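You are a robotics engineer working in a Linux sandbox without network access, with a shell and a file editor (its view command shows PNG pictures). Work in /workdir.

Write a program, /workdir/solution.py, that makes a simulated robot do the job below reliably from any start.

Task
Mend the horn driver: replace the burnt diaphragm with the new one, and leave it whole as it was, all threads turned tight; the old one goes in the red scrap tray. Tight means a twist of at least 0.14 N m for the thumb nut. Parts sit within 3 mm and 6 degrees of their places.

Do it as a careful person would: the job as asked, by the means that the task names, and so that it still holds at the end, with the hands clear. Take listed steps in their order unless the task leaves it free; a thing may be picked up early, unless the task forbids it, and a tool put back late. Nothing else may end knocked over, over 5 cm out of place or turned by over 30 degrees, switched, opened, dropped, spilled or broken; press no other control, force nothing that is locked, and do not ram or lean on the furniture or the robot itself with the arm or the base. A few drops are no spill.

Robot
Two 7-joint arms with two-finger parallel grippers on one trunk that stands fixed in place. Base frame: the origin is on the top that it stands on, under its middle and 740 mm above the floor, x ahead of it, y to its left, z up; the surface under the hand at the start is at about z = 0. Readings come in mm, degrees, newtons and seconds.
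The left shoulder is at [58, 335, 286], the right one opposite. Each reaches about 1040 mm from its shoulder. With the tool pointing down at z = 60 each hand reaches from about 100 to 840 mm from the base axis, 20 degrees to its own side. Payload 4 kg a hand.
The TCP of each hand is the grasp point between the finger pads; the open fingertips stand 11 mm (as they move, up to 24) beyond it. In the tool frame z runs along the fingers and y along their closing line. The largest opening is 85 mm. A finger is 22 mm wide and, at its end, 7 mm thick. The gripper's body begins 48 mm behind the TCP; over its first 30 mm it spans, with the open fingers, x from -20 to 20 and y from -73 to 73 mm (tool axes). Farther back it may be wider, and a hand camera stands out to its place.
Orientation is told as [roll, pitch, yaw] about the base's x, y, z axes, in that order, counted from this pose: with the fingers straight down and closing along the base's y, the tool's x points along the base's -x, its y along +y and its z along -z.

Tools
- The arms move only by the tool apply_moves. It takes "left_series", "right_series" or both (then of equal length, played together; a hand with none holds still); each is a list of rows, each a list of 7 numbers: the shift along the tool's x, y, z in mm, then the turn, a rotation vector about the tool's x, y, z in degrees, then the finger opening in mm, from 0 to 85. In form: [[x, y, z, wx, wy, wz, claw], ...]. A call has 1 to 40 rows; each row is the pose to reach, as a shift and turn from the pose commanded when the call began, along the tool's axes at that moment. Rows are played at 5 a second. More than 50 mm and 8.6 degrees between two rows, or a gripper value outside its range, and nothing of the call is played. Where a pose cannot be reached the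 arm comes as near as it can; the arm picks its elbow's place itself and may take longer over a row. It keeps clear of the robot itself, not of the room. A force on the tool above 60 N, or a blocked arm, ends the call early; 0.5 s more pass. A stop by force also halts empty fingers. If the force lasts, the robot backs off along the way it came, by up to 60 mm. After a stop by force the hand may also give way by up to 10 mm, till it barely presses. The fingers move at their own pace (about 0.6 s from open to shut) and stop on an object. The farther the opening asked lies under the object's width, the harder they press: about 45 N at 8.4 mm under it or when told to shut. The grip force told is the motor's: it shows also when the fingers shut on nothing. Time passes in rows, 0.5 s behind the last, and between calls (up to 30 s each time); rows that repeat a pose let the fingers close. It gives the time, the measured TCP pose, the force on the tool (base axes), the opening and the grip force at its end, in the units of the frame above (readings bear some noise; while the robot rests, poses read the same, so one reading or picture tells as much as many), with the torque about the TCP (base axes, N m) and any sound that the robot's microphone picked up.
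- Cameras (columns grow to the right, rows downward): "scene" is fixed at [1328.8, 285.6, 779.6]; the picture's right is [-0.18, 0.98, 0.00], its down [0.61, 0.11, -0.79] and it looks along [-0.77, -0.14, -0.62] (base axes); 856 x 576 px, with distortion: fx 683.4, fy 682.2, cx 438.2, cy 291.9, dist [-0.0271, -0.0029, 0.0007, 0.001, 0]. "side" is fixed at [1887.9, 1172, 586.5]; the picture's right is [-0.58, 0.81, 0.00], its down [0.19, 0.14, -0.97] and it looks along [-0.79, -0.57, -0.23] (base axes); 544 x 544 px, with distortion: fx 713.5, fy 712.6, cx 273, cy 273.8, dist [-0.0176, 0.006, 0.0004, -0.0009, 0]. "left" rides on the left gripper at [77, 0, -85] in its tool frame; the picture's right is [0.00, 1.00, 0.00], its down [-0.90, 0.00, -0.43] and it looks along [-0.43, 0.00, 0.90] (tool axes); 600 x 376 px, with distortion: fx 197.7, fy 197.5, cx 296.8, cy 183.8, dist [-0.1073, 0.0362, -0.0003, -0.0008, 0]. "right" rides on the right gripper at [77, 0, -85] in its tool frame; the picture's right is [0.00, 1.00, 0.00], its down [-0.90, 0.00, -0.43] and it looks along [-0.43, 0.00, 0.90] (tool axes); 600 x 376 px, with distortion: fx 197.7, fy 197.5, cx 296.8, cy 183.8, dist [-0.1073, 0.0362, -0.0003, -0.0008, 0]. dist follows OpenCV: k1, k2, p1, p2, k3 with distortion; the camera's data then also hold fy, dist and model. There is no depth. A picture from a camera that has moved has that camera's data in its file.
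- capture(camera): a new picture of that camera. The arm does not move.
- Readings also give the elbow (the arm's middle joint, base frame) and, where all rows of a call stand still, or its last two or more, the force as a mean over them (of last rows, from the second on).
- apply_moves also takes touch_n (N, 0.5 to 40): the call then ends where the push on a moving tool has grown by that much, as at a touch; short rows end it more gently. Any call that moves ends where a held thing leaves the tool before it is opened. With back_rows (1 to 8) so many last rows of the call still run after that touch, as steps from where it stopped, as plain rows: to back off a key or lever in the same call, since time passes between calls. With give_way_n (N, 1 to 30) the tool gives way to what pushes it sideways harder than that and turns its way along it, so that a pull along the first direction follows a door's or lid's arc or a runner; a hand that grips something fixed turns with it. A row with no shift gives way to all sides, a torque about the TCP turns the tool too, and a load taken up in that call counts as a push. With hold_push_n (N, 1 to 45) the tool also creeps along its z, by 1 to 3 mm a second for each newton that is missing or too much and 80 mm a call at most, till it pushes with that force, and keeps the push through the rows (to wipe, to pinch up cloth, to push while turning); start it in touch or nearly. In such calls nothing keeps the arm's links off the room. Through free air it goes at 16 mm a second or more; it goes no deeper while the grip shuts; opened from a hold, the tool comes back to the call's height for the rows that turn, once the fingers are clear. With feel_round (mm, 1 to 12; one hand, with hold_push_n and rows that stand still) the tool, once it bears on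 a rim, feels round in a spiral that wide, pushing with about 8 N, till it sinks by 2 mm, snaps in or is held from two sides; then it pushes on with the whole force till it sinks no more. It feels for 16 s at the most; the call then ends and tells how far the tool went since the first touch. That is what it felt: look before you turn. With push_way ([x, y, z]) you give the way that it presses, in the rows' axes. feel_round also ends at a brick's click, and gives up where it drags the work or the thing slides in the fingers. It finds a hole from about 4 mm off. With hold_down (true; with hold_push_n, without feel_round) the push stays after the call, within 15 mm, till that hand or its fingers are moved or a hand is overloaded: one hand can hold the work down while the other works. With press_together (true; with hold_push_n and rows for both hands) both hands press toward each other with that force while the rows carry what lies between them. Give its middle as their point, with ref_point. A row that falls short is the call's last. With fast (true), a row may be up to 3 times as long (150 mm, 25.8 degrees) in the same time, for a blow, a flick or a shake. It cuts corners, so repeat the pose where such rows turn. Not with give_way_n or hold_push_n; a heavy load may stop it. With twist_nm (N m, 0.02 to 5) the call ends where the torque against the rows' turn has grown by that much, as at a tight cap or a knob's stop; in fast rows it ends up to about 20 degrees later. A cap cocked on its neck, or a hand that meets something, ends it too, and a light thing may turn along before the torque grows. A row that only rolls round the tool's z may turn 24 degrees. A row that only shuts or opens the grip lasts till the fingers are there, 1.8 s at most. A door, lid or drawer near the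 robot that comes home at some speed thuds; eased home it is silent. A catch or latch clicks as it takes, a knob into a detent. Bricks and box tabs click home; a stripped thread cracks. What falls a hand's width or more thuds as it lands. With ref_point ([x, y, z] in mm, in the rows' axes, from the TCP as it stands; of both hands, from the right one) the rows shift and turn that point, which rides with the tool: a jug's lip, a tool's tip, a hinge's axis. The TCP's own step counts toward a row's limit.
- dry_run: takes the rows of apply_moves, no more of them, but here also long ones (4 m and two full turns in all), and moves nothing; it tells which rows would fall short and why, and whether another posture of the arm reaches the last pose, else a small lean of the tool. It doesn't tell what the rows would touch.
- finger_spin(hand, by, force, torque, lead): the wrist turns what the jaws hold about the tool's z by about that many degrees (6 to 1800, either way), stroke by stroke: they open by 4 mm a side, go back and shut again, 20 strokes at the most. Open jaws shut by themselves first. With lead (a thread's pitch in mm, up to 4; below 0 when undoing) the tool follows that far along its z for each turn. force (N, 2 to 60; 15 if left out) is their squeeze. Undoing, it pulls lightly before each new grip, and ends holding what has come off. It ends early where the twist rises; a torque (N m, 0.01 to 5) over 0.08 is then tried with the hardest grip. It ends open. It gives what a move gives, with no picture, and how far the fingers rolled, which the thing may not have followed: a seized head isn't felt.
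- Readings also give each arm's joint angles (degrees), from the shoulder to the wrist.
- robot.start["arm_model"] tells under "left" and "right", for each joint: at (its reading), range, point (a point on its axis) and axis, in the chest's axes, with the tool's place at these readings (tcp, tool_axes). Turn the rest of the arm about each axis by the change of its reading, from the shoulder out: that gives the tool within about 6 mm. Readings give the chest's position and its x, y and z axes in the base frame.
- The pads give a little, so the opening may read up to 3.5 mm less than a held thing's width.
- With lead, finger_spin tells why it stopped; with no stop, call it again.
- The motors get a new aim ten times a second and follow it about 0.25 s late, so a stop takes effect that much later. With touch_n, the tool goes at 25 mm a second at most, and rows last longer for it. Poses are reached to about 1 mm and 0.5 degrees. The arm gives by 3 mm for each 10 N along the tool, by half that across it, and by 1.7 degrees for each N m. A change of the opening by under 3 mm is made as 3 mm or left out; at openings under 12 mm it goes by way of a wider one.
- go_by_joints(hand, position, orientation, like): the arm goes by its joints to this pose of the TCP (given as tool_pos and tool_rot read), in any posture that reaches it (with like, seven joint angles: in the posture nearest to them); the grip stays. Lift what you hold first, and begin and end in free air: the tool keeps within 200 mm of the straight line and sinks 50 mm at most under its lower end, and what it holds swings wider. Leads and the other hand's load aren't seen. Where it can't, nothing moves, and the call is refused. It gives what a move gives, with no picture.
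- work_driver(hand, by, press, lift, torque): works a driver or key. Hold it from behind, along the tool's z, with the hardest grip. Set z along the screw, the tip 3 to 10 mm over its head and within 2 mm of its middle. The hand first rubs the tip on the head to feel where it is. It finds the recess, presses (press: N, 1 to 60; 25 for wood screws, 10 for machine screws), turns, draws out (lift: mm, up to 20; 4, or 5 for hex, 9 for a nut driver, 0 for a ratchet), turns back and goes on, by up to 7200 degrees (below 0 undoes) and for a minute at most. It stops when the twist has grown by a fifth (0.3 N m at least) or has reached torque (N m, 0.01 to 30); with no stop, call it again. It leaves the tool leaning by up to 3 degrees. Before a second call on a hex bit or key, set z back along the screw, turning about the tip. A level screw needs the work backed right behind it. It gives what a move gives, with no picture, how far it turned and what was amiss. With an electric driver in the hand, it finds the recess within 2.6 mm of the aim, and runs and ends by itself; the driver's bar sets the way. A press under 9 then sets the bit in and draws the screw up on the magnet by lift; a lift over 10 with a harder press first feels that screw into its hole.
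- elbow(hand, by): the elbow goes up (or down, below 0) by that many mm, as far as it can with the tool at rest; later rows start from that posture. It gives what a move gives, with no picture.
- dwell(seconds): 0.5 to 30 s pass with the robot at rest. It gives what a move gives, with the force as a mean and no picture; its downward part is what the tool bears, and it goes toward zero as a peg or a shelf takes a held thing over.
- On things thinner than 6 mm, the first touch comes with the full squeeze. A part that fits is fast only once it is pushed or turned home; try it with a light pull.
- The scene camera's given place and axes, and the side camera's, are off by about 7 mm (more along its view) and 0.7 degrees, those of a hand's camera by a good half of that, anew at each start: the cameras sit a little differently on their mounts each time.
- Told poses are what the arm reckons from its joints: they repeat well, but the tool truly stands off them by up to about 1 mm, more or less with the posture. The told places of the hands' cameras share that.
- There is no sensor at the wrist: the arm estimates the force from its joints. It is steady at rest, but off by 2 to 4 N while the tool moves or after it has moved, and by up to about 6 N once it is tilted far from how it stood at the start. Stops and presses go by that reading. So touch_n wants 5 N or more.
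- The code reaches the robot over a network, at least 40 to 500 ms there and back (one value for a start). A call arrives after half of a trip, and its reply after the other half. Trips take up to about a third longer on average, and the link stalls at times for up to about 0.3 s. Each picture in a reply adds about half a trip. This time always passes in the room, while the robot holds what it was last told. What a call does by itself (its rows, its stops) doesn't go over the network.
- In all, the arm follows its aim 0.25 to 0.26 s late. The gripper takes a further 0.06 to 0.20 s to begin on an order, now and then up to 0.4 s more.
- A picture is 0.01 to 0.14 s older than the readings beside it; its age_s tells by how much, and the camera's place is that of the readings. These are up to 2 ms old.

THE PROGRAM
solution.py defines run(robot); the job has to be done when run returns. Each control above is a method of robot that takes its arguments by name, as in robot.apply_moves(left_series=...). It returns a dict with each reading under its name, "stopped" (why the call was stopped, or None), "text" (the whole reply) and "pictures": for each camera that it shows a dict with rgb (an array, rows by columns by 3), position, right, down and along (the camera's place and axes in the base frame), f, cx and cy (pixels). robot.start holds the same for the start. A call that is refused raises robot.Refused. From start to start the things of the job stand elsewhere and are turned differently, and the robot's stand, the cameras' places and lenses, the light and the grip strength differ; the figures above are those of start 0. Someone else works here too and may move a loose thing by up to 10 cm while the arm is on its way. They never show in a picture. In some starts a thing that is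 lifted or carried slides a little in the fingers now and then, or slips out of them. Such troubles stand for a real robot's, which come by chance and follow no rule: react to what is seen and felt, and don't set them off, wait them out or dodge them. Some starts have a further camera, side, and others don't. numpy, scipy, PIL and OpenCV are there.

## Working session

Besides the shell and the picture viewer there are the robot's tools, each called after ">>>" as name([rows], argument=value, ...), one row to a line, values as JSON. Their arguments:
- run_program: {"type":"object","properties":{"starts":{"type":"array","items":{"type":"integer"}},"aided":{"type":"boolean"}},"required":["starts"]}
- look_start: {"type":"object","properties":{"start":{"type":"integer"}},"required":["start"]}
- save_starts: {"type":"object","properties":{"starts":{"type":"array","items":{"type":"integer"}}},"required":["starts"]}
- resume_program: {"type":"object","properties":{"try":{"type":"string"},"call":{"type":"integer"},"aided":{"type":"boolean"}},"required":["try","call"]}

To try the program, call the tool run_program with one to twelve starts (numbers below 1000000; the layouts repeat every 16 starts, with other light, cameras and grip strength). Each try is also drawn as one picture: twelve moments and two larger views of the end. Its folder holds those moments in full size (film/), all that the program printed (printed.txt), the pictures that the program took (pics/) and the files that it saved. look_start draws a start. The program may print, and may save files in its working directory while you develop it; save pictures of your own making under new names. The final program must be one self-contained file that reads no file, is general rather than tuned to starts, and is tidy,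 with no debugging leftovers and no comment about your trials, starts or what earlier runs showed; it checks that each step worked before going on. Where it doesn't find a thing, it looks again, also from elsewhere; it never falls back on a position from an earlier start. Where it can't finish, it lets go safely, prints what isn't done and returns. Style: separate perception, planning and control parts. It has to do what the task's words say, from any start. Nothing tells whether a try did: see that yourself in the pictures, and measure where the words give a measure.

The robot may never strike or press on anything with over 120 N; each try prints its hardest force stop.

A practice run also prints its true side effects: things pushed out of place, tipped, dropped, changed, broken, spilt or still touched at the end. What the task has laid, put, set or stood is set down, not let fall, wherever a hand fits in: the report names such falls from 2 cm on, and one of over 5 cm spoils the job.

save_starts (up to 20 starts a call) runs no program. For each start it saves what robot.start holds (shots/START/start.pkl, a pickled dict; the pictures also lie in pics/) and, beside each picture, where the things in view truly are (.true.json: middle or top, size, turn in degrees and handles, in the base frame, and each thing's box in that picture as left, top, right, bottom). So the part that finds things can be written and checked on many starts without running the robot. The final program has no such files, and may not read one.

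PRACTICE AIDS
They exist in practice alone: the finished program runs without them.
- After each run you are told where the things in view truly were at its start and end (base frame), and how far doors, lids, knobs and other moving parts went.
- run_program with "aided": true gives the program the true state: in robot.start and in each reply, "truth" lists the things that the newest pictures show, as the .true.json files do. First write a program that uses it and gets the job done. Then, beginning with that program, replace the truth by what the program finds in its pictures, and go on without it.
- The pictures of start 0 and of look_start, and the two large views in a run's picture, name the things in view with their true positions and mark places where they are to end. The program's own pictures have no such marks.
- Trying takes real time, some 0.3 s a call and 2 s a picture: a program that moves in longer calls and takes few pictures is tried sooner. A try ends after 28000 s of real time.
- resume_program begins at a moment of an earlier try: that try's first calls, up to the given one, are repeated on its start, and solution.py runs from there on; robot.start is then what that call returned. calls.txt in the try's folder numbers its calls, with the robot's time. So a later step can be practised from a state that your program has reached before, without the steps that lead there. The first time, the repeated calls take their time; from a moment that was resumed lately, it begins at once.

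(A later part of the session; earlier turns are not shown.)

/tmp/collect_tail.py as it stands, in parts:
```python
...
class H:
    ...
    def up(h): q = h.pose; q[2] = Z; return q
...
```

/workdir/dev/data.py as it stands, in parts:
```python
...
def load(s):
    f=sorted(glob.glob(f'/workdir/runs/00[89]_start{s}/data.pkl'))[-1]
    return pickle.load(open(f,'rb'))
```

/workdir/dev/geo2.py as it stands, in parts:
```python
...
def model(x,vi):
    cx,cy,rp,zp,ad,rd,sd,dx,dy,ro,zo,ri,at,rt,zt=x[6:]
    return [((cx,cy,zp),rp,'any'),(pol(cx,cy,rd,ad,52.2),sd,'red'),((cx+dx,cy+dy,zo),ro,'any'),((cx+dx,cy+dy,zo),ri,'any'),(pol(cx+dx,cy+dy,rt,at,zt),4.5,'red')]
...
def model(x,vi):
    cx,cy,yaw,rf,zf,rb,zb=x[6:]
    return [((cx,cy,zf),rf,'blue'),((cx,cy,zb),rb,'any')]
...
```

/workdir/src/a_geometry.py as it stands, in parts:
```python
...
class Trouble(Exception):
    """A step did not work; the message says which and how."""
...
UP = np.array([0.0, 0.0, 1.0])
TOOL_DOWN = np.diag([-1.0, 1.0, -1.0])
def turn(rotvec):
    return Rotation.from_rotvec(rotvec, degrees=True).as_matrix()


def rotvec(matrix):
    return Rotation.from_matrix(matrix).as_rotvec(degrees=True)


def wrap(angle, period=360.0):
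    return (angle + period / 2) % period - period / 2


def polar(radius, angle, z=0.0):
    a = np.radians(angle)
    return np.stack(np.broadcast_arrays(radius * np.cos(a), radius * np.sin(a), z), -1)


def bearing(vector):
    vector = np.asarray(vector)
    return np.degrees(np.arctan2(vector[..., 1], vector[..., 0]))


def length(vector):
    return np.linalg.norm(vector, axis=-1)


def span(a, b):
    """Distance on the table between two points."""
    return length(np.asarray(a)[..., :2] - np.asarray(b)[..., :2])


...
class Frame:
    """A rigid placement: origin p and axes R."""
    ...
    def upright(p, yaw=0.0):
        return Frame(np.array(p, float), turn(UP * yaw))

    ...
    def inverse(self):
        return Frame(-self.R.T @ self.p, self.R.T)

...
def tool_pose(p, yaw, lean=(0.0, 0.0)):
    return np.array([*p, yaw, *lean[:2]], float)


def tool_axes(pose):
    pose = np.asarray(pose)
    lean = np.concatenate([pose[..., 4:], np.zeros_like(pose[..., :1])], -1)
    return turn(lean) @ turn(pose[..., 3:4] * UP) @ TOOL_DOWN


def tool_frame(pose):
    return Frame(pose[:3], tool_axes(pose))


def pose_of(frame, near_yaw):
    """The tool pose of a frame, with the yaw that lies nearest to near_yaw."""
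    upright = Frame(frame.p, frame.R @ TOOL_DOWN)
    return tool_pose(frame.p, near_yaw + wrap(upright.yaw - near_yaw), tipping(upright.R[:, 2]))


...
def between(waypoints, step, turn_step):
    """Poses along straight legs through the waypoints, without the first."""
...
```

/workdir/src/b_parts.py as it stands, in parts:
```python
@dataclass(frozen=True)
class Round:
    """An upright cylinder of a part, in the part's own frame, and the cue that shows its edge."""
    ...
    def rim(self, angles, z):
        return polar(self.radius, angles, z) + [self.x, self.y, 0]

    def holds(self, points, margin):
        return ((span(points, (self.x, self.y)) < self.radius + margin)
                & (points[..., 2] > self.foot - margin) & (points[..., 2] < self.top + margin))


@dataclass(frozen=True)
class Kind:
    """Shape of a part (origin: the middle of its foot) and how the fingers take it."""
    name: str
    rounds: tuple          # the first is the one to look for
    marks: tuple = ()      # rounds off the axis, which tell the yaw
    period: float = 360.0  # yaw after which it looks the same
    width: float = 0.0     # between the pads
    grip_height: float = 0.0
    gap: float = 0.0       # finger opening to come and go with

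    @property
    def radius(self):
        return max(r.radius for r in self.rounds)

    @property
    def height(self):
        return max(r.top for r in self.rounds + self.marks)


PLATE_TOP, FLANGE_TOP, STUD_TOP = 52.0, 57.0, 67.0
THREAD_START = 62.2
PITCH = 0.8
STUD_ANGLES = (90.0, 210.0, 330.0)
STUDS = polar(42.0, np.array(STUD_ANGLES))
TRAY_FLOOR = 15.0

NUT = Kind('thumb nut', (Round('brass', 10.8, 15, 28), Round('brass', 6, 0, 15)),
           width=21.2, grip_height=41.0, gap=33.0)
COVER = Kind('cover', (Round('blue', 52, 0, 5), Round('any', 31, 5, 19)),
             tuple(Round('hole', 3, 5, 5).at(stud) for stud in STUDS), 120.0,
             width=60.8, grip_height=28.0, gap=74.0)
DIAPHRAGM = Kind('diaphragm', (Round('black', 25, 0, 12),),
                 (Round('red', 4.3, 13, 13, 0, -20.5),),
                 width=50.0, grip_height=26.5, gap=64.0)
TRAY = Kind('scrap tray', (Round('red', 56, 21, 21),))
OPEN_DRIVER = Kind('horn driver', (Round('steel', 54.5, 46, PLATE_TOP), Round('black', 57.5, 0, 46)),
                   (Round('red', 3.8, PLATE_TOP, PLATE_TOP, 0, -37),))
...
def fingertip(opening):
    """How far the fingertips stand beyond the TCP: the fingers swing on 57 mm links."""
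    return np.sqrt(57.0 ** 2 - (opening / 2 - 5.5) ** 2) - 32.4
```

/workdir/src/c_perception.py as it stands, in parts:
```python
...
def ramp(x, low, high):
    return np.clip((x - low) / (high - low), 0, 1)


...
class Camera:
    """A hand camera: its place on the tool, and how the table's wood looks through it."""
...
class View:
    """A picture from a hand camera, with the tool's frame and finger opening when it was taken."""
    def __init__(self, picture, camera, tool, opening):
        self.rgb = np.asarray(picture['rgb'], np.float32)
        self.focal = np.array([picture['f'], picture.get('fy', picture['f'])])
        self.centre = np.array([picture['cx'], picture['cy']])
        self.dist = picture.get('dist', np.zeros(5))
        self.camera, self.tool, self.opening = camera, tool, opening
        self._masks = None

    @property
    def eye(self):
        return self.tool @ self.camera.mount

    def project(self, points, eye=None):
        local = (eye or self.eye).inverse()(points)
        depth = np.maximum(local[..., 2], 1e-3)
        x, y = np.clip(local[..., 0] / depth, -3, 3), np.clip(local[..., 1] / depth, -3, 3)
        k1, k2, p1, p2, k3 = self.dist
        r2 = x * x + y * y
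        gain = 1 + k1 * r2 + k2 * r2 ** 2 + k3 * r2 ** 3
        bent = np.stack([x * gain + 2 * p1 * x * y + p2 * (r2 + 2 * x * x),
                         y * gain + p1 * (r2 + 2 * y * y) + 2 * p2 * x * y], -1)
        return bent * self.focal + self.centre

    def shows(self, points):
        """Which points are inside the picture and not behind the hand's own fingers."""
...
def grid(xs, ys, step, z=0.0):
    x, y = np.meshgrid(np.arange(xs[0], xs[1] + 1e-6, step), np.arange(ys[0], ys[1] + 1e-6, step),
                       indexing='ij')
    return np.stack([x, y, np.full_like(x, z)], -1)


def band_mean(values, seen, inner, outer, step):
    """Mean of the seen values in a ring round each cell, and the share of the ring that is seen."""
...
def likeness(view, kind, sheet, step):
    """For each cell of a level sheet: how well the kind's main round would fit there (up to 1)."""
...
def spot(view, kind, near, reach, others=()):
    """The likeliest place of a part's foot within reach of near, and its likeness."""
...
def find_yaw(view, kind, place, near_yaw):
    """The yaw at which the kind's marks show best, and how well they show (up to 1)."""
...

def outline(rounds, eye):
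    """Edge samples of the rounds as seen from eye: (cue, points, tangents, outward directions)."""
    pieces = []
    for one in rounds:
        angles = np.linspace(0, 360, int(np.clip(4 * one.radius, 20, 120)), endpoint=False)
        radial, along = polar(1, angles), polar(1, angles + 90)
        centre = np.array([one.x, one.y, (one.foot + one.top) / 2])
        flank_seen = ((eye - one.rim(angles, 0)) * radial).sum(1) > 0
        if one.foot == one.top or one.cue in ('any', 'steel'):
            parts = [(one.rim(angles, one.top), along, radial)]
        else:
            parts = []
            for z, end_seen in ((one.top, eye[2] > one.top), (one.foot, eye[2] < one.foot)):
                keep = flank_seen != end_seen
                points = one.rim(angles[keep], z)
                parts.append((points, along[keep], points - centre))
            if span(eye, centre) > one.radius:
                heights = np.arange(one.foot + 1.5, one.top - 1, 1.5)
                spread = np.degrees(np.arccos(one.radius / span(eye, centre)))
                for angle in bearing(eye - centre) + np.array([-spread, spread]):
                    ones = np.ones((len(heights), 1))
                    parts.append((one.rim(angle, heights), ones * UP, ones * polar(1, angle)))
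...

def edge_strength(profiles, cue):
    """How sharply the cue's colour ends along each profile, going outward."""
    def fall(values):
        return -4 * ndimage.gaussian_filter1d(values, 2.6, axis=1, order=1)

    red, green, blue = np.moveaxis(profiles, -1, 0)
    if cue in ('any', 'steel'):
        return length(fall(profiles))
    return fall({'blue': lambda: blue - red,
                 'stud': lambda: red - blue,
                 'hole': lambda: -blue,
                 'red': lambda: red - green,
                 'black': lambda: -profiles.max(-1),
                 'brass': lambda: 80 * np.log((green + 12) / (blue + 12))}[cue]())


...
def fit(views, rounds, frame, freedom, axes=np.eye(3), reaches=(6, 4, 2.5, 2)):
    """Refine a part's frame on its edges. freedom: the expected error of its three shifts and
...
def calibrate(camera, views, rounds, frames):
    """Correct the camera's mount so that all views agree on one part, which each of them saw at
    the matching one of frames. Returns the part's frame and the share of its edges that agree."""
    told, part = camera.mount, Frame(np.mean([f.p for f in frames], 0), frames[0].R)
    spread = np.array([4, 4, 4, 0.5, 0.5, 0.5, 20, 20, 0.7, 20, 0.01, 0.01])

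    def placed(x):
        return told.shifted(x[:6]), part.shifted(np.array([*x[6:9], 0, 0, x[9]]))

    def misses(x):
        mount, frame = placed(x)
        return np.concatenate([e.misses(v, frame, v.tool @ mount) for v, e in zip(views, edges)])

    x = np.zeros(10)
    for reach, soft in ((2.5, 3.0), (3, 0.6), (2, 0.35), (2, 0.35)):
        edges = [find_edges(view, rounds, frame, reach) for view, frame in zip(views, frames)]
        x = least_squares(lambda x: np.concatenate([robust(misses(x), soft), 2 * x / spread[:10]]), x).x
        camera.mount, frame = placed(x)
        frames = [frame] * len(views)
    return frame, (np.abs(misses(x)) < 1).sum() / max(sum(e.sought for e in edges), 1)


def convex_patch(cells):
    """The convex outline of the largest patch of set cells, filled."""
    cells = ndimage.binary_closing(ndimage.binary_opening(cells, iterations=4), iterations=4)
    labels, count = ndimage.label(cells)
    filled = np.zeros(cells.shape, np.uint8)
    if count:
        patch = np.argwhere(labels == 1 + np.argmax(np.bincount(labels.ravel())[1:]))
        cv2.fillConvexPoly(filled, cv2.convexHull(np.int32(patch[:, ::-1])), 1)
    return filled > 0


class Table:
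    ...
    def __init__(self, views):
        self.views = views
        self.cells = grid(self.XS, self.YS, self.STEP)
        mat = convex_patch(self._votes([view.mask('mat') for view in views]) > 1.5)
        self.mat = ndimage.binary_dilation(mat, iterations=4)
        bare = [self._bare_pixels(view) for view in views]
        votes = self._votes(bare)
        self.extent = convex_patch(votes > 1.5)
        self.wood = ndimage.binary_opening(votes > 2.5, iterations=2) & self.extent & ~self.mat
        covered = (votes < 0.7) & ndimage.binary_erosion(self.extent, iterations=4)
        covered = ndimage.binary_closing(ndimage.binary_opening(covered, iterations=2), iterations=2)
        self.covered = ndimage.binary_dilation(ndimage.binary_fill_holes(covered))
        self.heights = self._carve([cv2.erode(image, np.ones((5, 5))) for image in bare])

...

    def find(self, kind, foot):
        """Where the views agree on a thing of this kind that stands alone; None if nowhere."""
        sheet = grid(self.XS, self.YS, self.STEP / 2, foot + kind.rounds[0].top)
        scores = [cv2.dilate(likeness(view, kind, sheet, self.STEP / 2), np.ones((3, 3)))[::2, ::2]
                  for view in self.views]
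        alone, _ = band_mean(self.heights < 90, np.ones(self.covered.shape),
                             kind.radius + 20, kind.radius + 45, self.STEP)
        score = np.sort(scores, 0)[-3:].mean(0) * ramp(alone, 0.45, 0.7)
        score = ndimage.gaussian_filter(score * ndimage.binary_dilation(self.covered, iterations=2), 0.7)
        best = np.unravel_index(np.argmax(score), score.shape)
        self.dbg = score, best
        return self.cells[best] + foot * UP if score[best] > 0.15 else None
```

View /tmp/a.png

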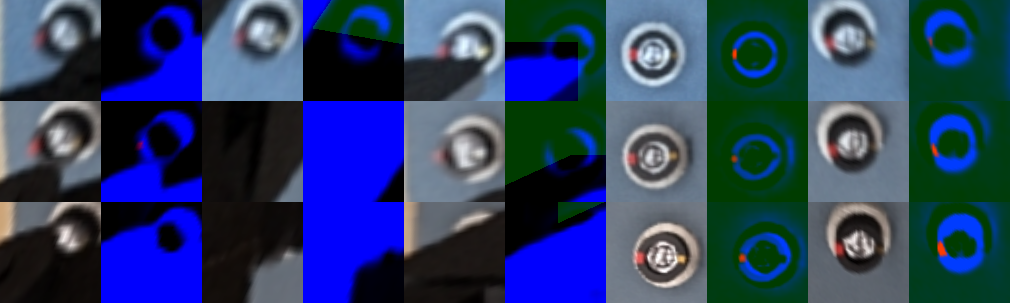

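```bash
cd /workdir; python3 - <<'E'
s=open('src/b_parts.py').read()
old=s[s.index("    def holds(self, points, margin):"):s.index("@dataclass(frozen=True)\nclass Kind")]
new='''    def holds(self, points, margin):
        return ((span(points, (self.x, self.y)) < self.radius + margin)
                & (points[..., 2] > self.foot - margin) & (points[..., 2] < self.top + margin))

    def edges(self, eye):
        """Samples of the edges that show from eye: points, tangents and outward directions."""
        angles = np.linspace(0, 360, int(np.clip(4 * self.radius, 20, 120)), endpoint=False)
        radial, along = polar(1, angles), polar(1, angles + 90)
        if self.foot == self.top or self.cue in ('any', 'steel'):
            return self.rim(angles, self.top), along, radial
        centre = np.array([self.x, self.y, (self.foot + self.top) / 2])
        flank_seen = ((eye - self.rim(angles, 0)) * radial).sum(1) > 0
        pieces = []
        for z, end_seen in ((self.top, eye[2] > self.top), (self.foot, eye[2] < self.foot)):
            keep = flank_seen != end_seen
            pieces.append((self.rim(angles[keep], z), along[keep], self.rim(angles[keep], z) - centre))
        if span(eye, centre) > self.radius:
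            heights = np.arange(self.foot + 1.5, self.top - 1, 1.5)
            ones = np.ones((len(heights), 1))
            spread = np.degrees(np.arccos(self.radius / span(eye, centre)))
            for angle in bearing(eye - centre) + np.array([-spread, spread]):
                pieces.append((self.rim(angle, heights), ones * UP, ones * polar(1, angle)))
        return tuple(np.concatenate(column) for column in zip(*pieces))


@dataclass(frozen=True)
class Rim(Round):
    """The level rim of a rectangular tray; radius is that of a disc of about its area."""
    half_sides: tuple = (57.5, 50.0)

    def edges(self, eye):
        pieces = []
        for k in range(4):
            outward, along = polar(1, 90.0 * k), polar(1, 90.0 * k + 90)
            steps = np.linspace(-0.7, 0.7, 24)[:, None] * self.half_sides[1 - k % 2]
            points = outward * self.half_sides[k % 2] + steps * along + self.top * UP
            pieces.append((points, 0 * points + along, 0 * points + outward))
        return tuple(np.concatenate(column) for column in zip(*pieces))


'''
s=s.replace(old,new)
s=s.replace("TRAY = Kind('scrap tray', (Round('red', 56, 21, 21),))","TRAY = Kind('scrap tray', (Rim('red', 58, 21, 21),),\n            tuple(Round('red', 6, 21, 21, x, y) for x in (-49, 49) for y in (-41, 41)), 180.0)")
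s=s.replace("    rounds: tuple          # the first is the one to look for\n    marks: tuple = ()      # rounds off the axis, which tell the yaw\n","    rounds: tuple          # the first is the one to look for\n    marks: tuple = ()      # rounds off the axis, which tell the yaw\n")
s=s.replace('''    @property
    def height(self):
        return max(r.top for r in self.rounds + self.marks)
''','''    @property
    def height(self):
        return max(r.top for r in self.rounds + self.marks)

    @property
    def shape(self):
        """The rounds whose edges can be seen."""
        return self.rounds + (() if isinstance(self.rounds[0], Rim) else self.marks)
''')
s=s.replace("TRAY_FLOOR = 15.0","MAT_TOP, TRAY_FLOOR, HOLDER_TOP = 12.0, 15.0, 20.0")
open('src/b_parts.py','w').write(s)

s=open('src/c_perception.py').read()
old=s[s.index("def outline(rounds, eye):"):s.index("def edge_strength")]
new='''def outline(rounds, eye):
    """For each round, its edge samples that stand out against something else as seen from eye."""
    for one in rounds:
        points, tangents, outward = one.edges(eye)
        toward = (eye - points) / length(eye - points)[:, None]
        keep = np.ones(len(points), bool)
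        for other in rounds:
            if other is not one and other.top > other.foot:
                steps = np.arange(-30 if other.cue == one.cue else 2, 50, 1.5)
                keep &= ~other.holds(points[:, None] + steps[:, None] * toward[:, None], 0.3).any(1)
        yield one, points[keep], tangents[keep], outward[keep]


'''
s=s.replace(old,new)
old=s[s.index("    def find(self, kind, foot):"):]
new='''    def candidates(self, kind, foot):
        """Places where the views agree on a thing of this kind that stands alone, likeliest first."""
        sheet = grid(self.XS, self.YS, self.STEP / 2, foot + kind.rounds[0].top)
        scores = [cv2.dilate(likeness(view, kind, sheet, self.STEP / 2), np.ones((7, 7)))[::2, ::2]
                  for view in self.views]
        alone, _ = band_mean(self.heights < 90, np.ones(self.covered.shape),
                             kind.radius + 20, kind.radius + 45, self.STEP)
        score = np.sort(scores, 0)[-3:].mean(0) * ramp(alone, 0.45, 0.7)
        score = ndimage.gaussian_filter(score * ndimage.binary_dilation(self.covered, iterations=2), 1)
        places = []
        while score.max() > 0.12 and len(places) < 3:
            places.append(self.cells.reshape(-1, 3)[np.argmax(score)] + foot * UP)
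            self.dbg.append(score.max())
            score = score * (span(self.cells, places[-1]) > kind.radius + 30)
        return places

    def at(self, image, points):
        """Values of a map of the table under the points."""
        index = (np.asarray(points)[..., :2] - self.cells[0, 0, :2]) / self.STEP
        index = np.clip(np.round(index).astype(int), 0, np.array(image.shape) - 1)
        return image[index[..., 0], index[..., 1]]


'''
s=s.replace(old,new).replace("        self.views = views\n        self.cells","        self.views = views; self.dbg = []\n        self.cells")
new='''def measure(views, kind, near, reach, others=()):
    """The frame of an upright thing that stands at near's height and within reach of it, or None."""
    place, score = spot(views[0], kind, near.p, reach, others)
    if score < 0.2:
        return None
    yaw, shown = find_yaw(views[0], kind, place, near.yaw) if kind.marks else (near.yaw, 1)
    frame, support = fit(views, kind.shape, Frame.upright(place, yaw), (5, 5, 0, 0, 0, 5 * bool(kind.marks)))
    note('measure', kind.name, frame.p, frame.yaw, score, shown, support)
    return frame if support > 0.45 and shown > 0.3 else None


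def blob(view, cue, point, radius):
    """The pixels of the cue's colour that hang together and lie nearest to a point."""
    mask = cv2.morphologyEx(np.uint8(view.mask(cue) > 0.5), cv2.MORPH_CLOSE, np.ones((3, 3)))
    labels, _ = ndimage.label(cv2.morphologyEx(mask, cv2.MORPH_OPEN, np.ones((3, 3))))
    near = labels[silhouette(view, (Round(cue, radius, -radius, radius),), Frame.upright(point))]
    near = near[near > 0]
    return labels == np.bincount(near).argmax() if len(near) else None


def silhouette(view, rounds, frame):
    image = np.zeros(view.rgb.shape[:2], np.uint8)
    angles = np.arange(0, 360, 15)
    for one in rounds:
        pixels = view.project(frame(np.concatenate([one.rim(angles, one.foot), one.rim(angles, one.top)])))
        cv2.fillConvexPoly(image, cv2.convexHull(np.int32(pixels * 8)), 1, shift=3)
    return image > 0


def middle(image):
    return np.argwhere(image).mean(0)[::-1]


def nut_postures():
    """Frames of a nut at rest on z = 0 with its head over the origin: erect, upside down, lying."""
    lying = Frame(np.array([21.5, 0, NUT.radius]), turn([0, -90, 0]))
    return ([Frame.upright([0, 0, 0]), Frame(NUT.height * UP, turn([0, 180, 0]))]
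            + [Frame.upright([0, 0, 0], yaw) @ lying for yaw in range(0, 360, 20)])


def recognise_nut(views, head, floor_at):
    """The frame of the nut whose head is near this point, in whatever posture it rests, or None."""
    blobs = [blob(view, 'brass', head, 14) for view in views]
    if any(b is None for b in blobs):
        return None
    middles = [middle(b) for b in blobs]
    centre = least_squares(lambda p: np.concatenate([v.project(p) - m for v, m in zip(views, middles)]), head).x
    floor = floor_at(centre - 12 * UP)
    ranked = []
    for posture in nut_postures():
        offset = posture([0, 0, 18.5])
        z = centre[2] - offset[2] if floor is None else floor
        frame = Frame.upright([*(centre - offset)[:2], z]) @ posture
        shapes = [silhouette(view, NUT.rounds, frame) for view in views]
        ranked.append((np.mean([(s & b).sum() / (s | b).sum() for s, b in zip(shapes, blobs)]), frame))
    overlap, frame = max(ranked, key=lambda pair: pair[0])
    lies = 45 < frame.tilt < 135
    frame, support = fit(views, NUT.rounds, frame, (3, 3, 4 * (floor is None), 0, 0, 15 * lies))
    note('nut', frame.p, frame.tilt, centre, [r[0] for r in ranked[:2]], max(r[0] for r in ranked[2:]), support)
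    return frame if overlap > 0.5 and support > 0.4 else None


def recognise_disc(views, kind, near, floor_at):
    """The frame of the cover or a diaphragm near this frame, also where it rests high or aslant."""
    best, best_support = None, 0.45
    for z in dict.fromkeys(np.round([near.p[2], 0, MAT_TOP, HOLDER_TOP, 35, PLATE_TOP, 65])):
        ray = near.p + kind.rounds[0].top * UP - views[0].eye.p
        guess = near.p + ray * (z - near.p[2]) / ray[2]
        place, _ = spot(views[0], kind, guess, 15)
        yaw, shown = find_yaw(views[0], kind, place, near.yaw)
        if shown < 0.3:
            continue
        frame, support = fit(views, kind.shape, Frame.upright(place, yaw), (5, 5, 5, 5, 5, 5), reaches=(9, 6, 4, 2.5, 2))
        note('disc', kind.name, z, frame.p, frame.yaw, frame.tilt, shown, support)
        if support > best_support:
            best, best_support = frame, support
        if support > 0.7:
            break
    if best is None or best.tilt > 4:
        return best
    floor = floor_at(best.p)
    z = floor if floor is not None and abs(floor - best.p[2]) < 3 else best.p[2]
    return fit(views, kind.shape, Frame.upright([*best.p[:2], z], best.yaw), (2, 2, 0, 0, 0, 2), reaches=(3, 2))[0]


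def in_fingers(view, kind, hold):
    """Check a held part against its expected frame in the tool. Returns the frame as seen, and
    whether it still sits well enough in the fingers to be fitted."""
    spin = 3 * bool(kind.marks)
    seen, support = fit([view], kind.shape, view.tool @ hold, (2, 1, 2, 0, 3, spin), view.tool.R)
    seen = view.tool.inverse() @ seen
    slide, tipped = seen.p - hold.p, rotvec(seen.R @ hold.R.T)
    close, _ = fit([view], kind.shape, view.tool @ hold, (0.3, 1, 0.3, 0, 0.3, spin), view.tool.R, (2.5, 2))
    close = view.tool.inverse() @ close
    note('held', kind.name, hold.p, slide, tipped, support, close.p - hold.p, rotvec(close.R @ hold.R.T))
    if support < 0.4:
        return hold, False
    if length(slide) > 2.5 or abs(tipped[1]) > 4:
        return seen, False
    return close, True


def convex_patch('''
s=s.replace("def convex_patch(",new)
s=s.replace("spread = np.array([4, 4, 4, 0.5, 0.5, 0.5, 20, 20, 0.7, 20, 0.01, 0.01])","spread = np.array([4, 4, 4, 0.5, 0.5, 0.5, 20, 20, 0.5, 20])").replace("spread[:10]","spread")
open('src/c_perception.py','w').write(s)
E
cat > src/d_planning.py <<'E'
# ======================================================================================
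# Planning
# ======================================================================================

@dataclass(eq=False)
class Part:
    """A thing of the job and where it was last seen."""
    name: str
    kind: Kind
    frame: Frame
    seat: Frame = None       # its place in the driver's frame
    seated: bool = False
    lost: bool = False       # fell or was not where expected: to be searched for
    turned: float = 0.0      # a seated nut: degrees from tight


class Reach:
    """What one arm can reach with its elbow up."""
    NEAREST, FARTHEST, WRIST_BEND, WRIST_ROLL = 246.0, 728.0, 113.0, 152.0

    def __init__(self, model, chest):
        points = np.array(model['point'], float)
        self.shoulder = chest([*points[0, :2], points[1, 2]])
        self.upper, self.fore = length(points[3] - points[1]), length(points[5] - points[3])
        self.hand = length(np.array(model['tcp']) - points[5])

    def middle_yaw(self, point):
        """The yaw at which the wrist's roll is in the middle of its range."""
        return bearing(point - self.shoulder) - 180

    def pose(self, frame):
        return pose_of(frame, self.middle_yaw(frame.p))

    def joints(self, poses):
        """Wrist and elbow points."""
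        wrist = poses[..., :3] - self.hand * tool_axes(poses)[..., 2]
        out = wrist - self.shoulder
        distance = length(out)
        cosine = (self.upper ** 2 + distance ** 2 - self.fore ** 2) / (2 * self.upper * distance)
        rise = np.arcsin(out[..., 2] / distance) + np.arccos(np.clip(cosine, -1, 1))
        return wrist, self.shoulder + self.upper * polar(np.cos(rise), bearing(out), np.sin(rise))

    def margin(self, poses):
        """How far inside the arm's limits each pose lies, in mm or degrees."""
        axes = tool_axes(poses)
        wrist, elbow = self.joints(poses)
        forearm = (wrist - elbow) / length(wrist - elbow)[:, None]
        distance = length(wrist - self.shoulder)
        bend = np.degrees(np.arccos(np.clip((forearm * axes[..., 2]).sum(1), -1, 1)))
        roll = poses[:, 3] - self.middle_yaw(wrist)
        hinge = np.cross(axes[..., 2], forearm)
        true_roll = np.degrees(np.arctan2((hinge * axes[..., 0]).sum(1), (hinge * axes[..., 1]).sum(1)))
        leaning = length(poses[:, 4:]) > 5
        twisted = np.abs(wrap(-true_roll - roll)) * leaning
        roll = roll + wrap(-true_roll - roll) * leaning
        return np.min([distance - self.NEAREST, self.FARTHEST - distance, 2 * (self.WRIST_BEND - bend),
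                       self.WRIST_ROLL - np.abs(roll), 75 - twisted, np.where(leaning, bend - 20, 99)], 0)


def hand_spheres(opening):
    """Spheres round fingers, gripper, wrist and camera, in the tool frame: x, y, z and radius."""
    tip, half = fingertip(opening), opening / 2
    pairs = [(-6, half + 3.5, tip - 5, 5), (6, half + 3.5, tip - 5, 5), (0, half + 4, tip - 20, 12),
             (0, half + 12, tip - 42, 16), (0, half / 2 + 32, -50, 21), (0, 30, -75, 25), (76, 25, -88, 26)]
    column = [(0, 0, z, 46) for z in (-115, -155, -195, -235)] + [(0, 0, -300, 55), (76, 0, -88, 26)]
    return np.array(pairs + [(x, -y, z, r) for x, y, z, r in pairs] + column, float)


def part_spheres(kind, hold):
    points = np.concatenate([one.rim(np.arange(0, 360, 30), one.foot) for one in kind.rounds])
    return np.column_stack([hold(points), np.zeros(len(points))])


def grip(kind, yaw, lean=0.0):
    """The tool's frame in a part's frame, for a grip that leans about the closing line."""
    axes = turn(yaw * UP) @ turn([0, lean, 0]) @ TOOL_DOWN
    tip = fingertip(kind.width)
    if kind is NUT:
        depth = np.interp(abs(lean), (0, 60, 90, 150), (4.7, 4.5, 9.0, -0.5))
        return Frame(21.5 * UP - (tip - depth) * axes[:, 2], axes)
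    tip_height = max(kind.grip_height - tip, 2 + 11 * abs(np.sin(np.radians(lean))))
    return Frame(tip_height * UP - tip * axes[:, 2], axes)


def grips(part, for_driver):
    """Ways to take a part; on the driver the fingers have to be upright and between the studs."""
    kind = part.kind
    if kind is NUT:
        if part.frame.tilt < 45:
            return [grip(kind, yaw) for yaw in range(0, 360, 15)]
        yaws = (0, 180) if part.frame.tilt < 135 else range(0, 360, 15)
        leans = (60, 90) if part.frame.tilt < 135 else (150,)
        return [grip(kind, yaw, sign * lean) for yaw in yaws for lean in leans for sign in (1, -1)]
    if for_driver or kind is COVER:
        return [grip(kind, yaw) for yaw in range(30, 360, 60)]
    return [grip(kind, yaw, lean) for yaw in range(0, 360, 15)
            for lean in (0, 6, -6, 11, -11, 16, -16, 23, -23, 31, -31)]


class Planner:
    """Knows what stands where, and chooses poses, routes and free spots."""
    ROOMY, TIGHT = 25.0, 4.0

    def __init__(self, table, hands, found):
        self.table, self.hands, self.parts = table, hands, []
        heights, self.covered = table.heights.copy(), table.covered.copy()
        for place, radius in found:
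            near = span(table.cells, place) < radius
            heights[near], self.covered[near] = 0, False
        for column in [hand.reach.shoulder for hand in hands] + [np.zeros(3)]:
            heights[span(table.cells, column) < 130] = 0
            heights[span(table.cells, column) < 52] = 330
        self.levels = np.arange(5.0, 420.0, 15.0)
        self.distance = ndimage.distance_transform_edt(heights[..., None] < self.levels,
                                                       sampling=(table.STEP, table.STEP, 15)) - 3
        self.elbow_room = table.STEP * ndimage.distance_transform_edt(
            (table.wood | table.covered & ~self.covered | self._round(found)) & table.extent & ~table.mat)

    def _round(self, found):
        return np.any([span(self.table.cells, place) < radius + 15 for place, radius in found], 0)

    def clearance(self, hand, poses, opening, ignore=(), load=None):
        """For each pose, the least distance of the hand and its load from all that stands about."""
        spheres = hand_spheres(opening)
        fingers = spheres[:, 3] <= 12
        if load is not None:
            spheres = np.concatenate([spheres, part_spheres(load.kind, hand.hold)])
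        points = poses[:, None, :3] + np.einsum('nij,kj->nki', tool_axes(poses), spheres[:, :3])
        wrist, elbow = hand.reach.joints(poses)
        points = np.concatenate([points] + [(wrist + k * (elbow - wrist))[:, None] for k in (0.25, 0.5)], 1)
        radii = np.concatenate([spheres[:, 3], [46, 46]])
        index = (points - [*self.table.cells[0, 0, :2], self.levels[0]]) / [self.table.STEP, self.table.STEP, 15]
        gap = ndimage.map_coordinates(self.distance, np.moveaxis(index, -1, 0), order=1, mode='nearest')
        gap += np.maximum(points[..., 2] - self.levels[-1], 0)
        body = np.flatnonzero(~fingers)
        gap[:, body] = np.minimum(gap[:, body], points[:, body, 2] - MAT_TOP / 2)
        for part in self.parts:
            if part not in ignore and part is not load and not part.lost:
                centre, radius, top = self.bulk(part)
                gap = np.minimum(gap, np.hypot(np.maximum(span(points, centre) - radius, 0),
                                               np.maximum(points[..., 2] - top, 0)))
        for other in self.hands:
            if other is not hand:
                for centre in other.links():
                    gap = np.minimum(gap, length(points - centre) - 60)
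        return (gap - radii).min(1)

    @staticmethod
    def bulk(part):
        """Middle, radius and top of an upright cylinder round a part."""
        corners = np.concatenate([part.frame(one.rim(np.arange(0, 360, 45), z))
                                  for one in part.kind.rounds for z in (one.foot, one.top)])
        centre = corners.mean(0)
        radius = 74 if part.kind is TRAY else span(corners, centre).max()
        return centre, radius, max(corners[:, 2].max(), STUD_TOP * (part.kind is OPEN_DRIVER))

    def merit(self, hand, poses, opening, ignore=(), load=None):
        """How good each pose is by room, reach and lean; minus infinity where it won't do."""
        room, margin = self.clearance(hand, poses, opening, ignore, load), hand.reach.margin(poses)
        merit = np.minimum(room, self.ROOMY) + 0.7 * np.minimum(margin, 15) - 0.5 * length(poses[:, 4:])
        return np.where((room > self.TIGHT) & (margin > 0), merit, -np.inf)

    def best(self, hand, poses, opening, ignore=(), load=None, cost=0.0):
        """The best of the poses, a near one if several are as good, and its merit."""
        poses = np.array(poses)
        merit = self.merit(hand, poses, opening, ignore, load) - cost - 0.03 * np.abs(poses[:, 3] - hand.pose[3])
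        return poses[np.argmax(merit)], merit.max()

    def viewpoint(self, hand, point, back, height, yaw=None, avoid=None):
        """A pose that looks down on a point from back mm behind it, if possible at this yaw."""
        yaw = hand.pose[3] if yaw is None else yaw
        middle_yaw = hand.reach.middle_yaw(point)
        poses, costs = [], []
        for turned in np.append(middle_yaw + np.arange(-150, 151, 15), yaw):
            for higher, farther in ((0, 0), (25, 0), (60, 0), (120, 0), (0, 40), (60, 40), (60, 110), (200, 110)):
                poses.append(tool_pose([*(point + polar(back + farther, turned))[:2], height + higher], turned))
                costs.append(0.12 * abs(turned - yaw) + 0.2 * higher + 0.5 * farther
                             + 100 * (avoid is not None and abs(wrap(turned - avoid)) < 50))
        pose, merit = self.best(hand, poses, hand.claw, load=hand.load, cost=np.array(costs))
        return pose if np.isfinite(merit) else None

    def transfer(self, part, grips, targets, ignore, prefer):
        """The hand and the tool pose to take a part with, so that it can be put at one of the
        target frames. None if no hand can."""
        choice, best = None, -np.inf
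        for hand in self.hands:
            picks = np.array([hand.reach.pose(part.frame @ g) for g in grips])
            merits = (self.merit(hand, picks, part.kind.gap, ignore) + 12 * (hand is prefer)
                      - 0.02 * np.abs(picks[:, 3] - hand.pose[3]))
            for k in np.argsort(-merits):
                if merits[k] + self.ROOMY + 11 - 0.5 * length(picks[k, 4:]) * (part.frame.tilt < 5) <= best + 1 or merits[k] == -np.inf:
                    break
                puts = np.array([hand.reach.pose(target @ grips[k]) for target in targets])
                total = merits[k] + (self.merit(hand, puts, part.kind.gap, ignore)
                                     - 0.01 * np.abs(puts[:, 3] - picks[k, 3])).max()
                if total > best:
                    choice, best = (hand, picks[k]), total
        return choice

    def sector(self, hand, point, ignore):
        """The yaws (low, high) between which a hand can turn to and fro at a point, and their merit."""
        yaws = hand.reach.middle_yaw(point) + np.arange(-130, 131, 10)
        merits = self.merit(hand, np.array([tool_pose(point, yaw) for yaw in yaws]), NUT.gap, ignore)
        options = [(merits[i:i + steps + 1].min() + 0.6 * steps - 0.02 * abs(yaws[i] + 5 * steps - yaws.mean()),
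                    yaws[i], yaws[i + steps]) for steps in (19, 14, 9, 5) for i in range(len(yaws) - steps)]
        merit, low, high = max(options)
        return low, high, merit

    def free_spots(self, part, hands, near, count=3):
        """Spots of bare table for a part, roomy, within all these hands' reach and close to near."""
        cells = self.table.cells[::3, ::3].reshape(-1, 3)
        room = self.table.at(self.elbow_room, cells) - part.kind.radius
        cells, room = cells[room > 25], room[room > 25]
        score = np.minimum(room, 100)
        for hand in hands:
            poses = np.column_stack([cells + 35 * UP, hand.reach.middle_yaw(cells), 0 * cells[:, :2]])
            margin = hand.reach.margin(poses)
            distance = span(cells, hand.reach.shoulder)
            score = score + np.where(margin > 10, 0.5 * np.clip(np.minimum(distance - 240, 720 - distance), 0, 100), -np.inf)
        for other in self.parts:
            if other is not part and not other.lost:
                centre, radius, _ = self.bulk(other)
                apart = span(cells, centre) - radius - part.kind.radius
                score = score + np.where(apart > 35, np.minimum(apart, 65) - 65, -np.inf)
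        score = score - 0.4 * span(cells, near)
        spots = []
        while len(spots) < count and np.isfinite(score).any():
            spots.append(cells[np.argmax(score)])
            score[span(cells, spots[-1]) < 70] = -np.inf
        if not spots:
            raise Trouble(f'there is no free spot on the table for the {part.name}')
        return spots

    def route(self, hand, goal, opening):
        """Waypoints from the hand's pose to the goal: as low and as short as is safe."""
        start = hand.pose
        ends = np.array([start, goal])
        at_ends = self.clearance(hand, ends, opening, load=hand.load)
        slack = min(0, hand.reach.margin(ends).min()) - 4
        base = max(start[2], goal[2])
        vias = grid((130, 730), (-650, 650), 75).reshape(-1, 3)
        options = [(0.0, [])]
        for z in [base + by for by in (0, 25, 60, 110)] + [base - 100, base - 200, 370.0]:
            if not min(start[2], goal[2]) <= z <= 400:
                continue
            above = [np.array([*pose[:2], z, *pose[3:]]) for pose in ends]
            lift = (4 if hand.load else 1.5) * max(z - base, 0)
            options.append((lift + 1, above))
            for via in vias:
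                detour = span(start, via) + span(via, goal) - span(start, goal)
                for share in (0.5, 0, 1):
                    mid = np.array([*via[:2], z, *(start[3:] + share * (goal[3:] - start[3:]))])
                    options.append((lift + detour + 40 + 30 * (share != 0.5), [above[0], mid, above[1]]))
                    if z >= base and share == 0.5:
                        options.append((lift + detour + 39, [mid]))
        options.sort(key=lambda option: option[0])
        for wanted in (15, 5):
            for _, middle in options[:2500]:
                poses = between([start, *middle, goal], 20, 12)
                if hand.reach.margin(poses).min() < slack:
                    continue
                away = np.array([span(poses, end) + 1.5 * np.abs(poses[:, 3] - end[3]) for end in ends])
                needed = np.minimum(wanted, (at_ends[:, None] - 2 + 0.25 * away).min(0))
                if (self.clearance(hand, poses, opening, load=hand.load) >= needed).all():
                    return [*middle, goal]
        raise Trouble(f'the {hand.side} hand has no free way to {np.round(goal[:3])}')


E
cat > src/e_control.py <<'E'
# ======================================================================================
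# Control
# ======================================================================================

class Slipped(Trouble):
    """The held part has left the fingers."""


class Link:
    """The robot and its newest readings."""

    def __init__(self, robot):
        self.robot, self.readings = robot, robot.start

    def call(self, control, **arguments):
        """Run a control; returns why it was stopped, or None."""
        try:
            self.readings = getattr(self.robot, control)(**arguments)
        except self.robot.Refused as refusal:
            raise Trouble(f'{control} was refused: {refusal}') from None
        return self.readings['stopped']


class Hand:
    """One arm with its gripper and camera."""
    ROW_SHIFT, ROW_TURN, ROW_ROLL, TOUCH = 45.0, 8.2, 23.9, 6.0

    def __init__(self, link, side):
        self.link, self.side = link, side
        start = link.readings
        chest = Frame(np.array(start['chest position'], float), np.array(start['chest axes'], float).T)
        self.reach = Reach(start['arm_model'][side], chest)
        self.sign = np.sign(self.reach.shoulder[1])
        self.camera = None
        self.claw = min(85.0, self.opening)
        self.load, self.hold = None, None  # the held part and its frame in the tool

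    def read(self, name):
        return np.array(self.link.readings[f'{self.side}_{name}'], float)

    @property
    def opening(self):
        return float(self.read('opening'))

    @property
    def frame(self):
        angles = Rotation.from_euler('xyz', self.read('tool_rot'), degrees=True)
        return Frame(self.read('tool_pos'), angles.as_matrix() @ TOOL_DOWN)

    @property
    def pose(self):
        frame = self.frame
        return pose_of(frame, self.reach.middle_yaw(frame.p) - self.sign * self.read('joint angles')[6])

    @property
    def load_frame(self):
        return self.frame @ self.hold

    def links(self):
        """Points along the arm, from the shoulder to the TCP."""
        frame = self.frame
        joints = [self.reach.shoulder, self.read('elbow'), frame([0, 0, -self.reach.hand]), frame.p]
        return np.concatenate([np.linspace(a, b, 6) for a, b in zip(joints, joints[1:])])

    def view(self):
        picture = self.link.robot.capture(camera=self.side)['pictures'][self.side]
        if self.camera is None:
            self.camera = Camera(picture, self.frame)
        return View(picture, self.camera, self.frame, self.opening)

    def play(self, rows, **options):
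        """Play rows; raises Slipped if the load is gone afterwards. Returns why it stopped, or None."""
        series = [[float(value) for value in row] for row in rows]
        stopped = self.link.call('apply_moves', **{f'{self.side}_series': series}, **options)
        if self.load and self.opening < self.load.kind.width - 5:
            part, self.load = self.load, None
            part.frame, part.lost = self.load_frame, True
            raise Slipped(f'the {part.name} slipped out of the fingers')
        return stopped

    def follow(self, waypoints, step=ROW_SHIFT, settle=2, **options):
        """Go straight from waypoint to waypoint. Returns why it stopped, or None."""
        poses, last = [], self.pose
        for waypoint in waypoints:
            if length(waypoint - last) > 0.05:
                poses += [*between([last, waypoint], step, self.ROW_TURN), waypoint]
            last = waypoint
        poses += [last] * settle
        base = self.frame
        for first in range(0, len(poses), 40):
            frames = [base.inverse() @ tool_frame(pose) for pose in poses[first:first + 40]]
            stopped = self.play([[*f.p, *rotvec(f.R), self.claw] for f in frames], **options)
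            if stopped:
                return stopped
            base = base @ frames[-1]
            if length(self.frame.p - base.p) > 10 or length(rotvec(self.frame.R.T @ base.R)) > 6:
                raise Trouble(f'the {self.side} hand fell short of {np.round(base.p)}')
        return None

    def go(self, waypoints, settle=2):
        stopped = self.follow(waypoints, settle=settle)
        if stopped:
            raise Trouble(f'the {self.side} hand was stopped on its way: {stopped}')

    def shift(self, vector, step, settle=0, **options):
        """Move by a vector (base axes) from the commanded pose. Returns why it stopped, or None."""
        count = int(np.clip(np.ceil(length(vector) / step), 1, 40 - settle))
        local = self.frame.R.T @ vector
        shares = [*np.arange(1, count + 1) / count] + [1] * settle
        return self.play([[*(local * share), 0, 0, 0, self.claw] for share in shares], **options)

    def jaws(self, opening):
        self.claw = float(np.clip(opening, 0, 85))
        self.play([[0, 0, 0, 0, 0, 0, self.claw]] * 2)

    def raise_elbow(self):
        """Bring the elbow back up where the wrist's turns have let it wander."""
        ideal = self.reach.joints(self.pose[None])[1][0]
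        if length(ideal - self.read('elbow')) > 70:
            before = self.read('elbow')
            self.link.call('elbow', hand=self.side, by=float(ideal[2] - self.read('elbow')[2] + 15))
            note('elbow', ideal, before, self.read('elbow'))

    def sink_onto(self, pose, point=(0, 0, 0), within=0.3):
        """Come down to a pose, and again with a correction while a point of the tool misses its
        place. The joints' friction leaves the same error after the same approach."""
        goal = tool_frame(pose)(point)
        if self.follow([pose], step=5, touch_n=self.TOUCH + 2):
            return False
        for _ in range(3):
            miss = (goal - self.frame(point)) * [1, 1, 0]
            note('sink', miss)
            if length(miss) < within:
                break
            rows = [self.frame.R.T @ (miss + z * UP) for z in (4, 8, 8, 4, 0, 0, 0)]
            self.play([[*row, 0, 0, 0, self.claw] for row in rows])
        return True

    def touch_down(self, depth):
        """Go down by up to depth until the tool bears on something. Returns whether it does."""
        floor = self.frame.p[2] - depth
        return bool(self.shift(-UP * (self.frame.p[2] - floor), 1.6, settle=1, touch_n=self.TOUCH))

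    def feel_for_hole(self):
        self.play([[0, 0, 0, 0, 0, 0, self.claw]] * 3, hold_push_n=8, feel_round=3)

    def comes_free(self):
        """Pull lightly; a part that holds is left as it was."""
        height = self.frame.p[2]
        if not self.shift(6 * UP, 1.2, settle=1, touch_n=self.TOUCH):
            return True
        self.shift((height - self.frame.p[2]) * UP, 3, settle=1)
        return False

    def roll(self, angle, rate=ROW_ROLL, **options):
        """Turn the tool about its axis (above 0: clockwise from above). Returns why it stopped."""
        steps = np.linspace(0, angle, int(np.ceil(abs(angle) / rate)) + 1)[1:]
        return self.play([[0, 0, 0, 0, 0, step, self.claw] for step in steps], **options)

    def regrip(self, angle, rise, opening):
        """Open a little, roll back by an angle, follow the thread by rise and shut again."""
        wide = self.opening + 9
        steps = np.linspace(0, angle, int(np.ceil(abs(angle) / self.ROW_ROLL)) + 1)
        rows = [[0, 0, 0, 0, 0, step, wide] for step in steps]
        self.claw = opening
        return self.play(rows + [[0, 0, -rise, 0, 0, angle, claw] for claw in (wide, opening)])


E
```

```text
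(no output)
```

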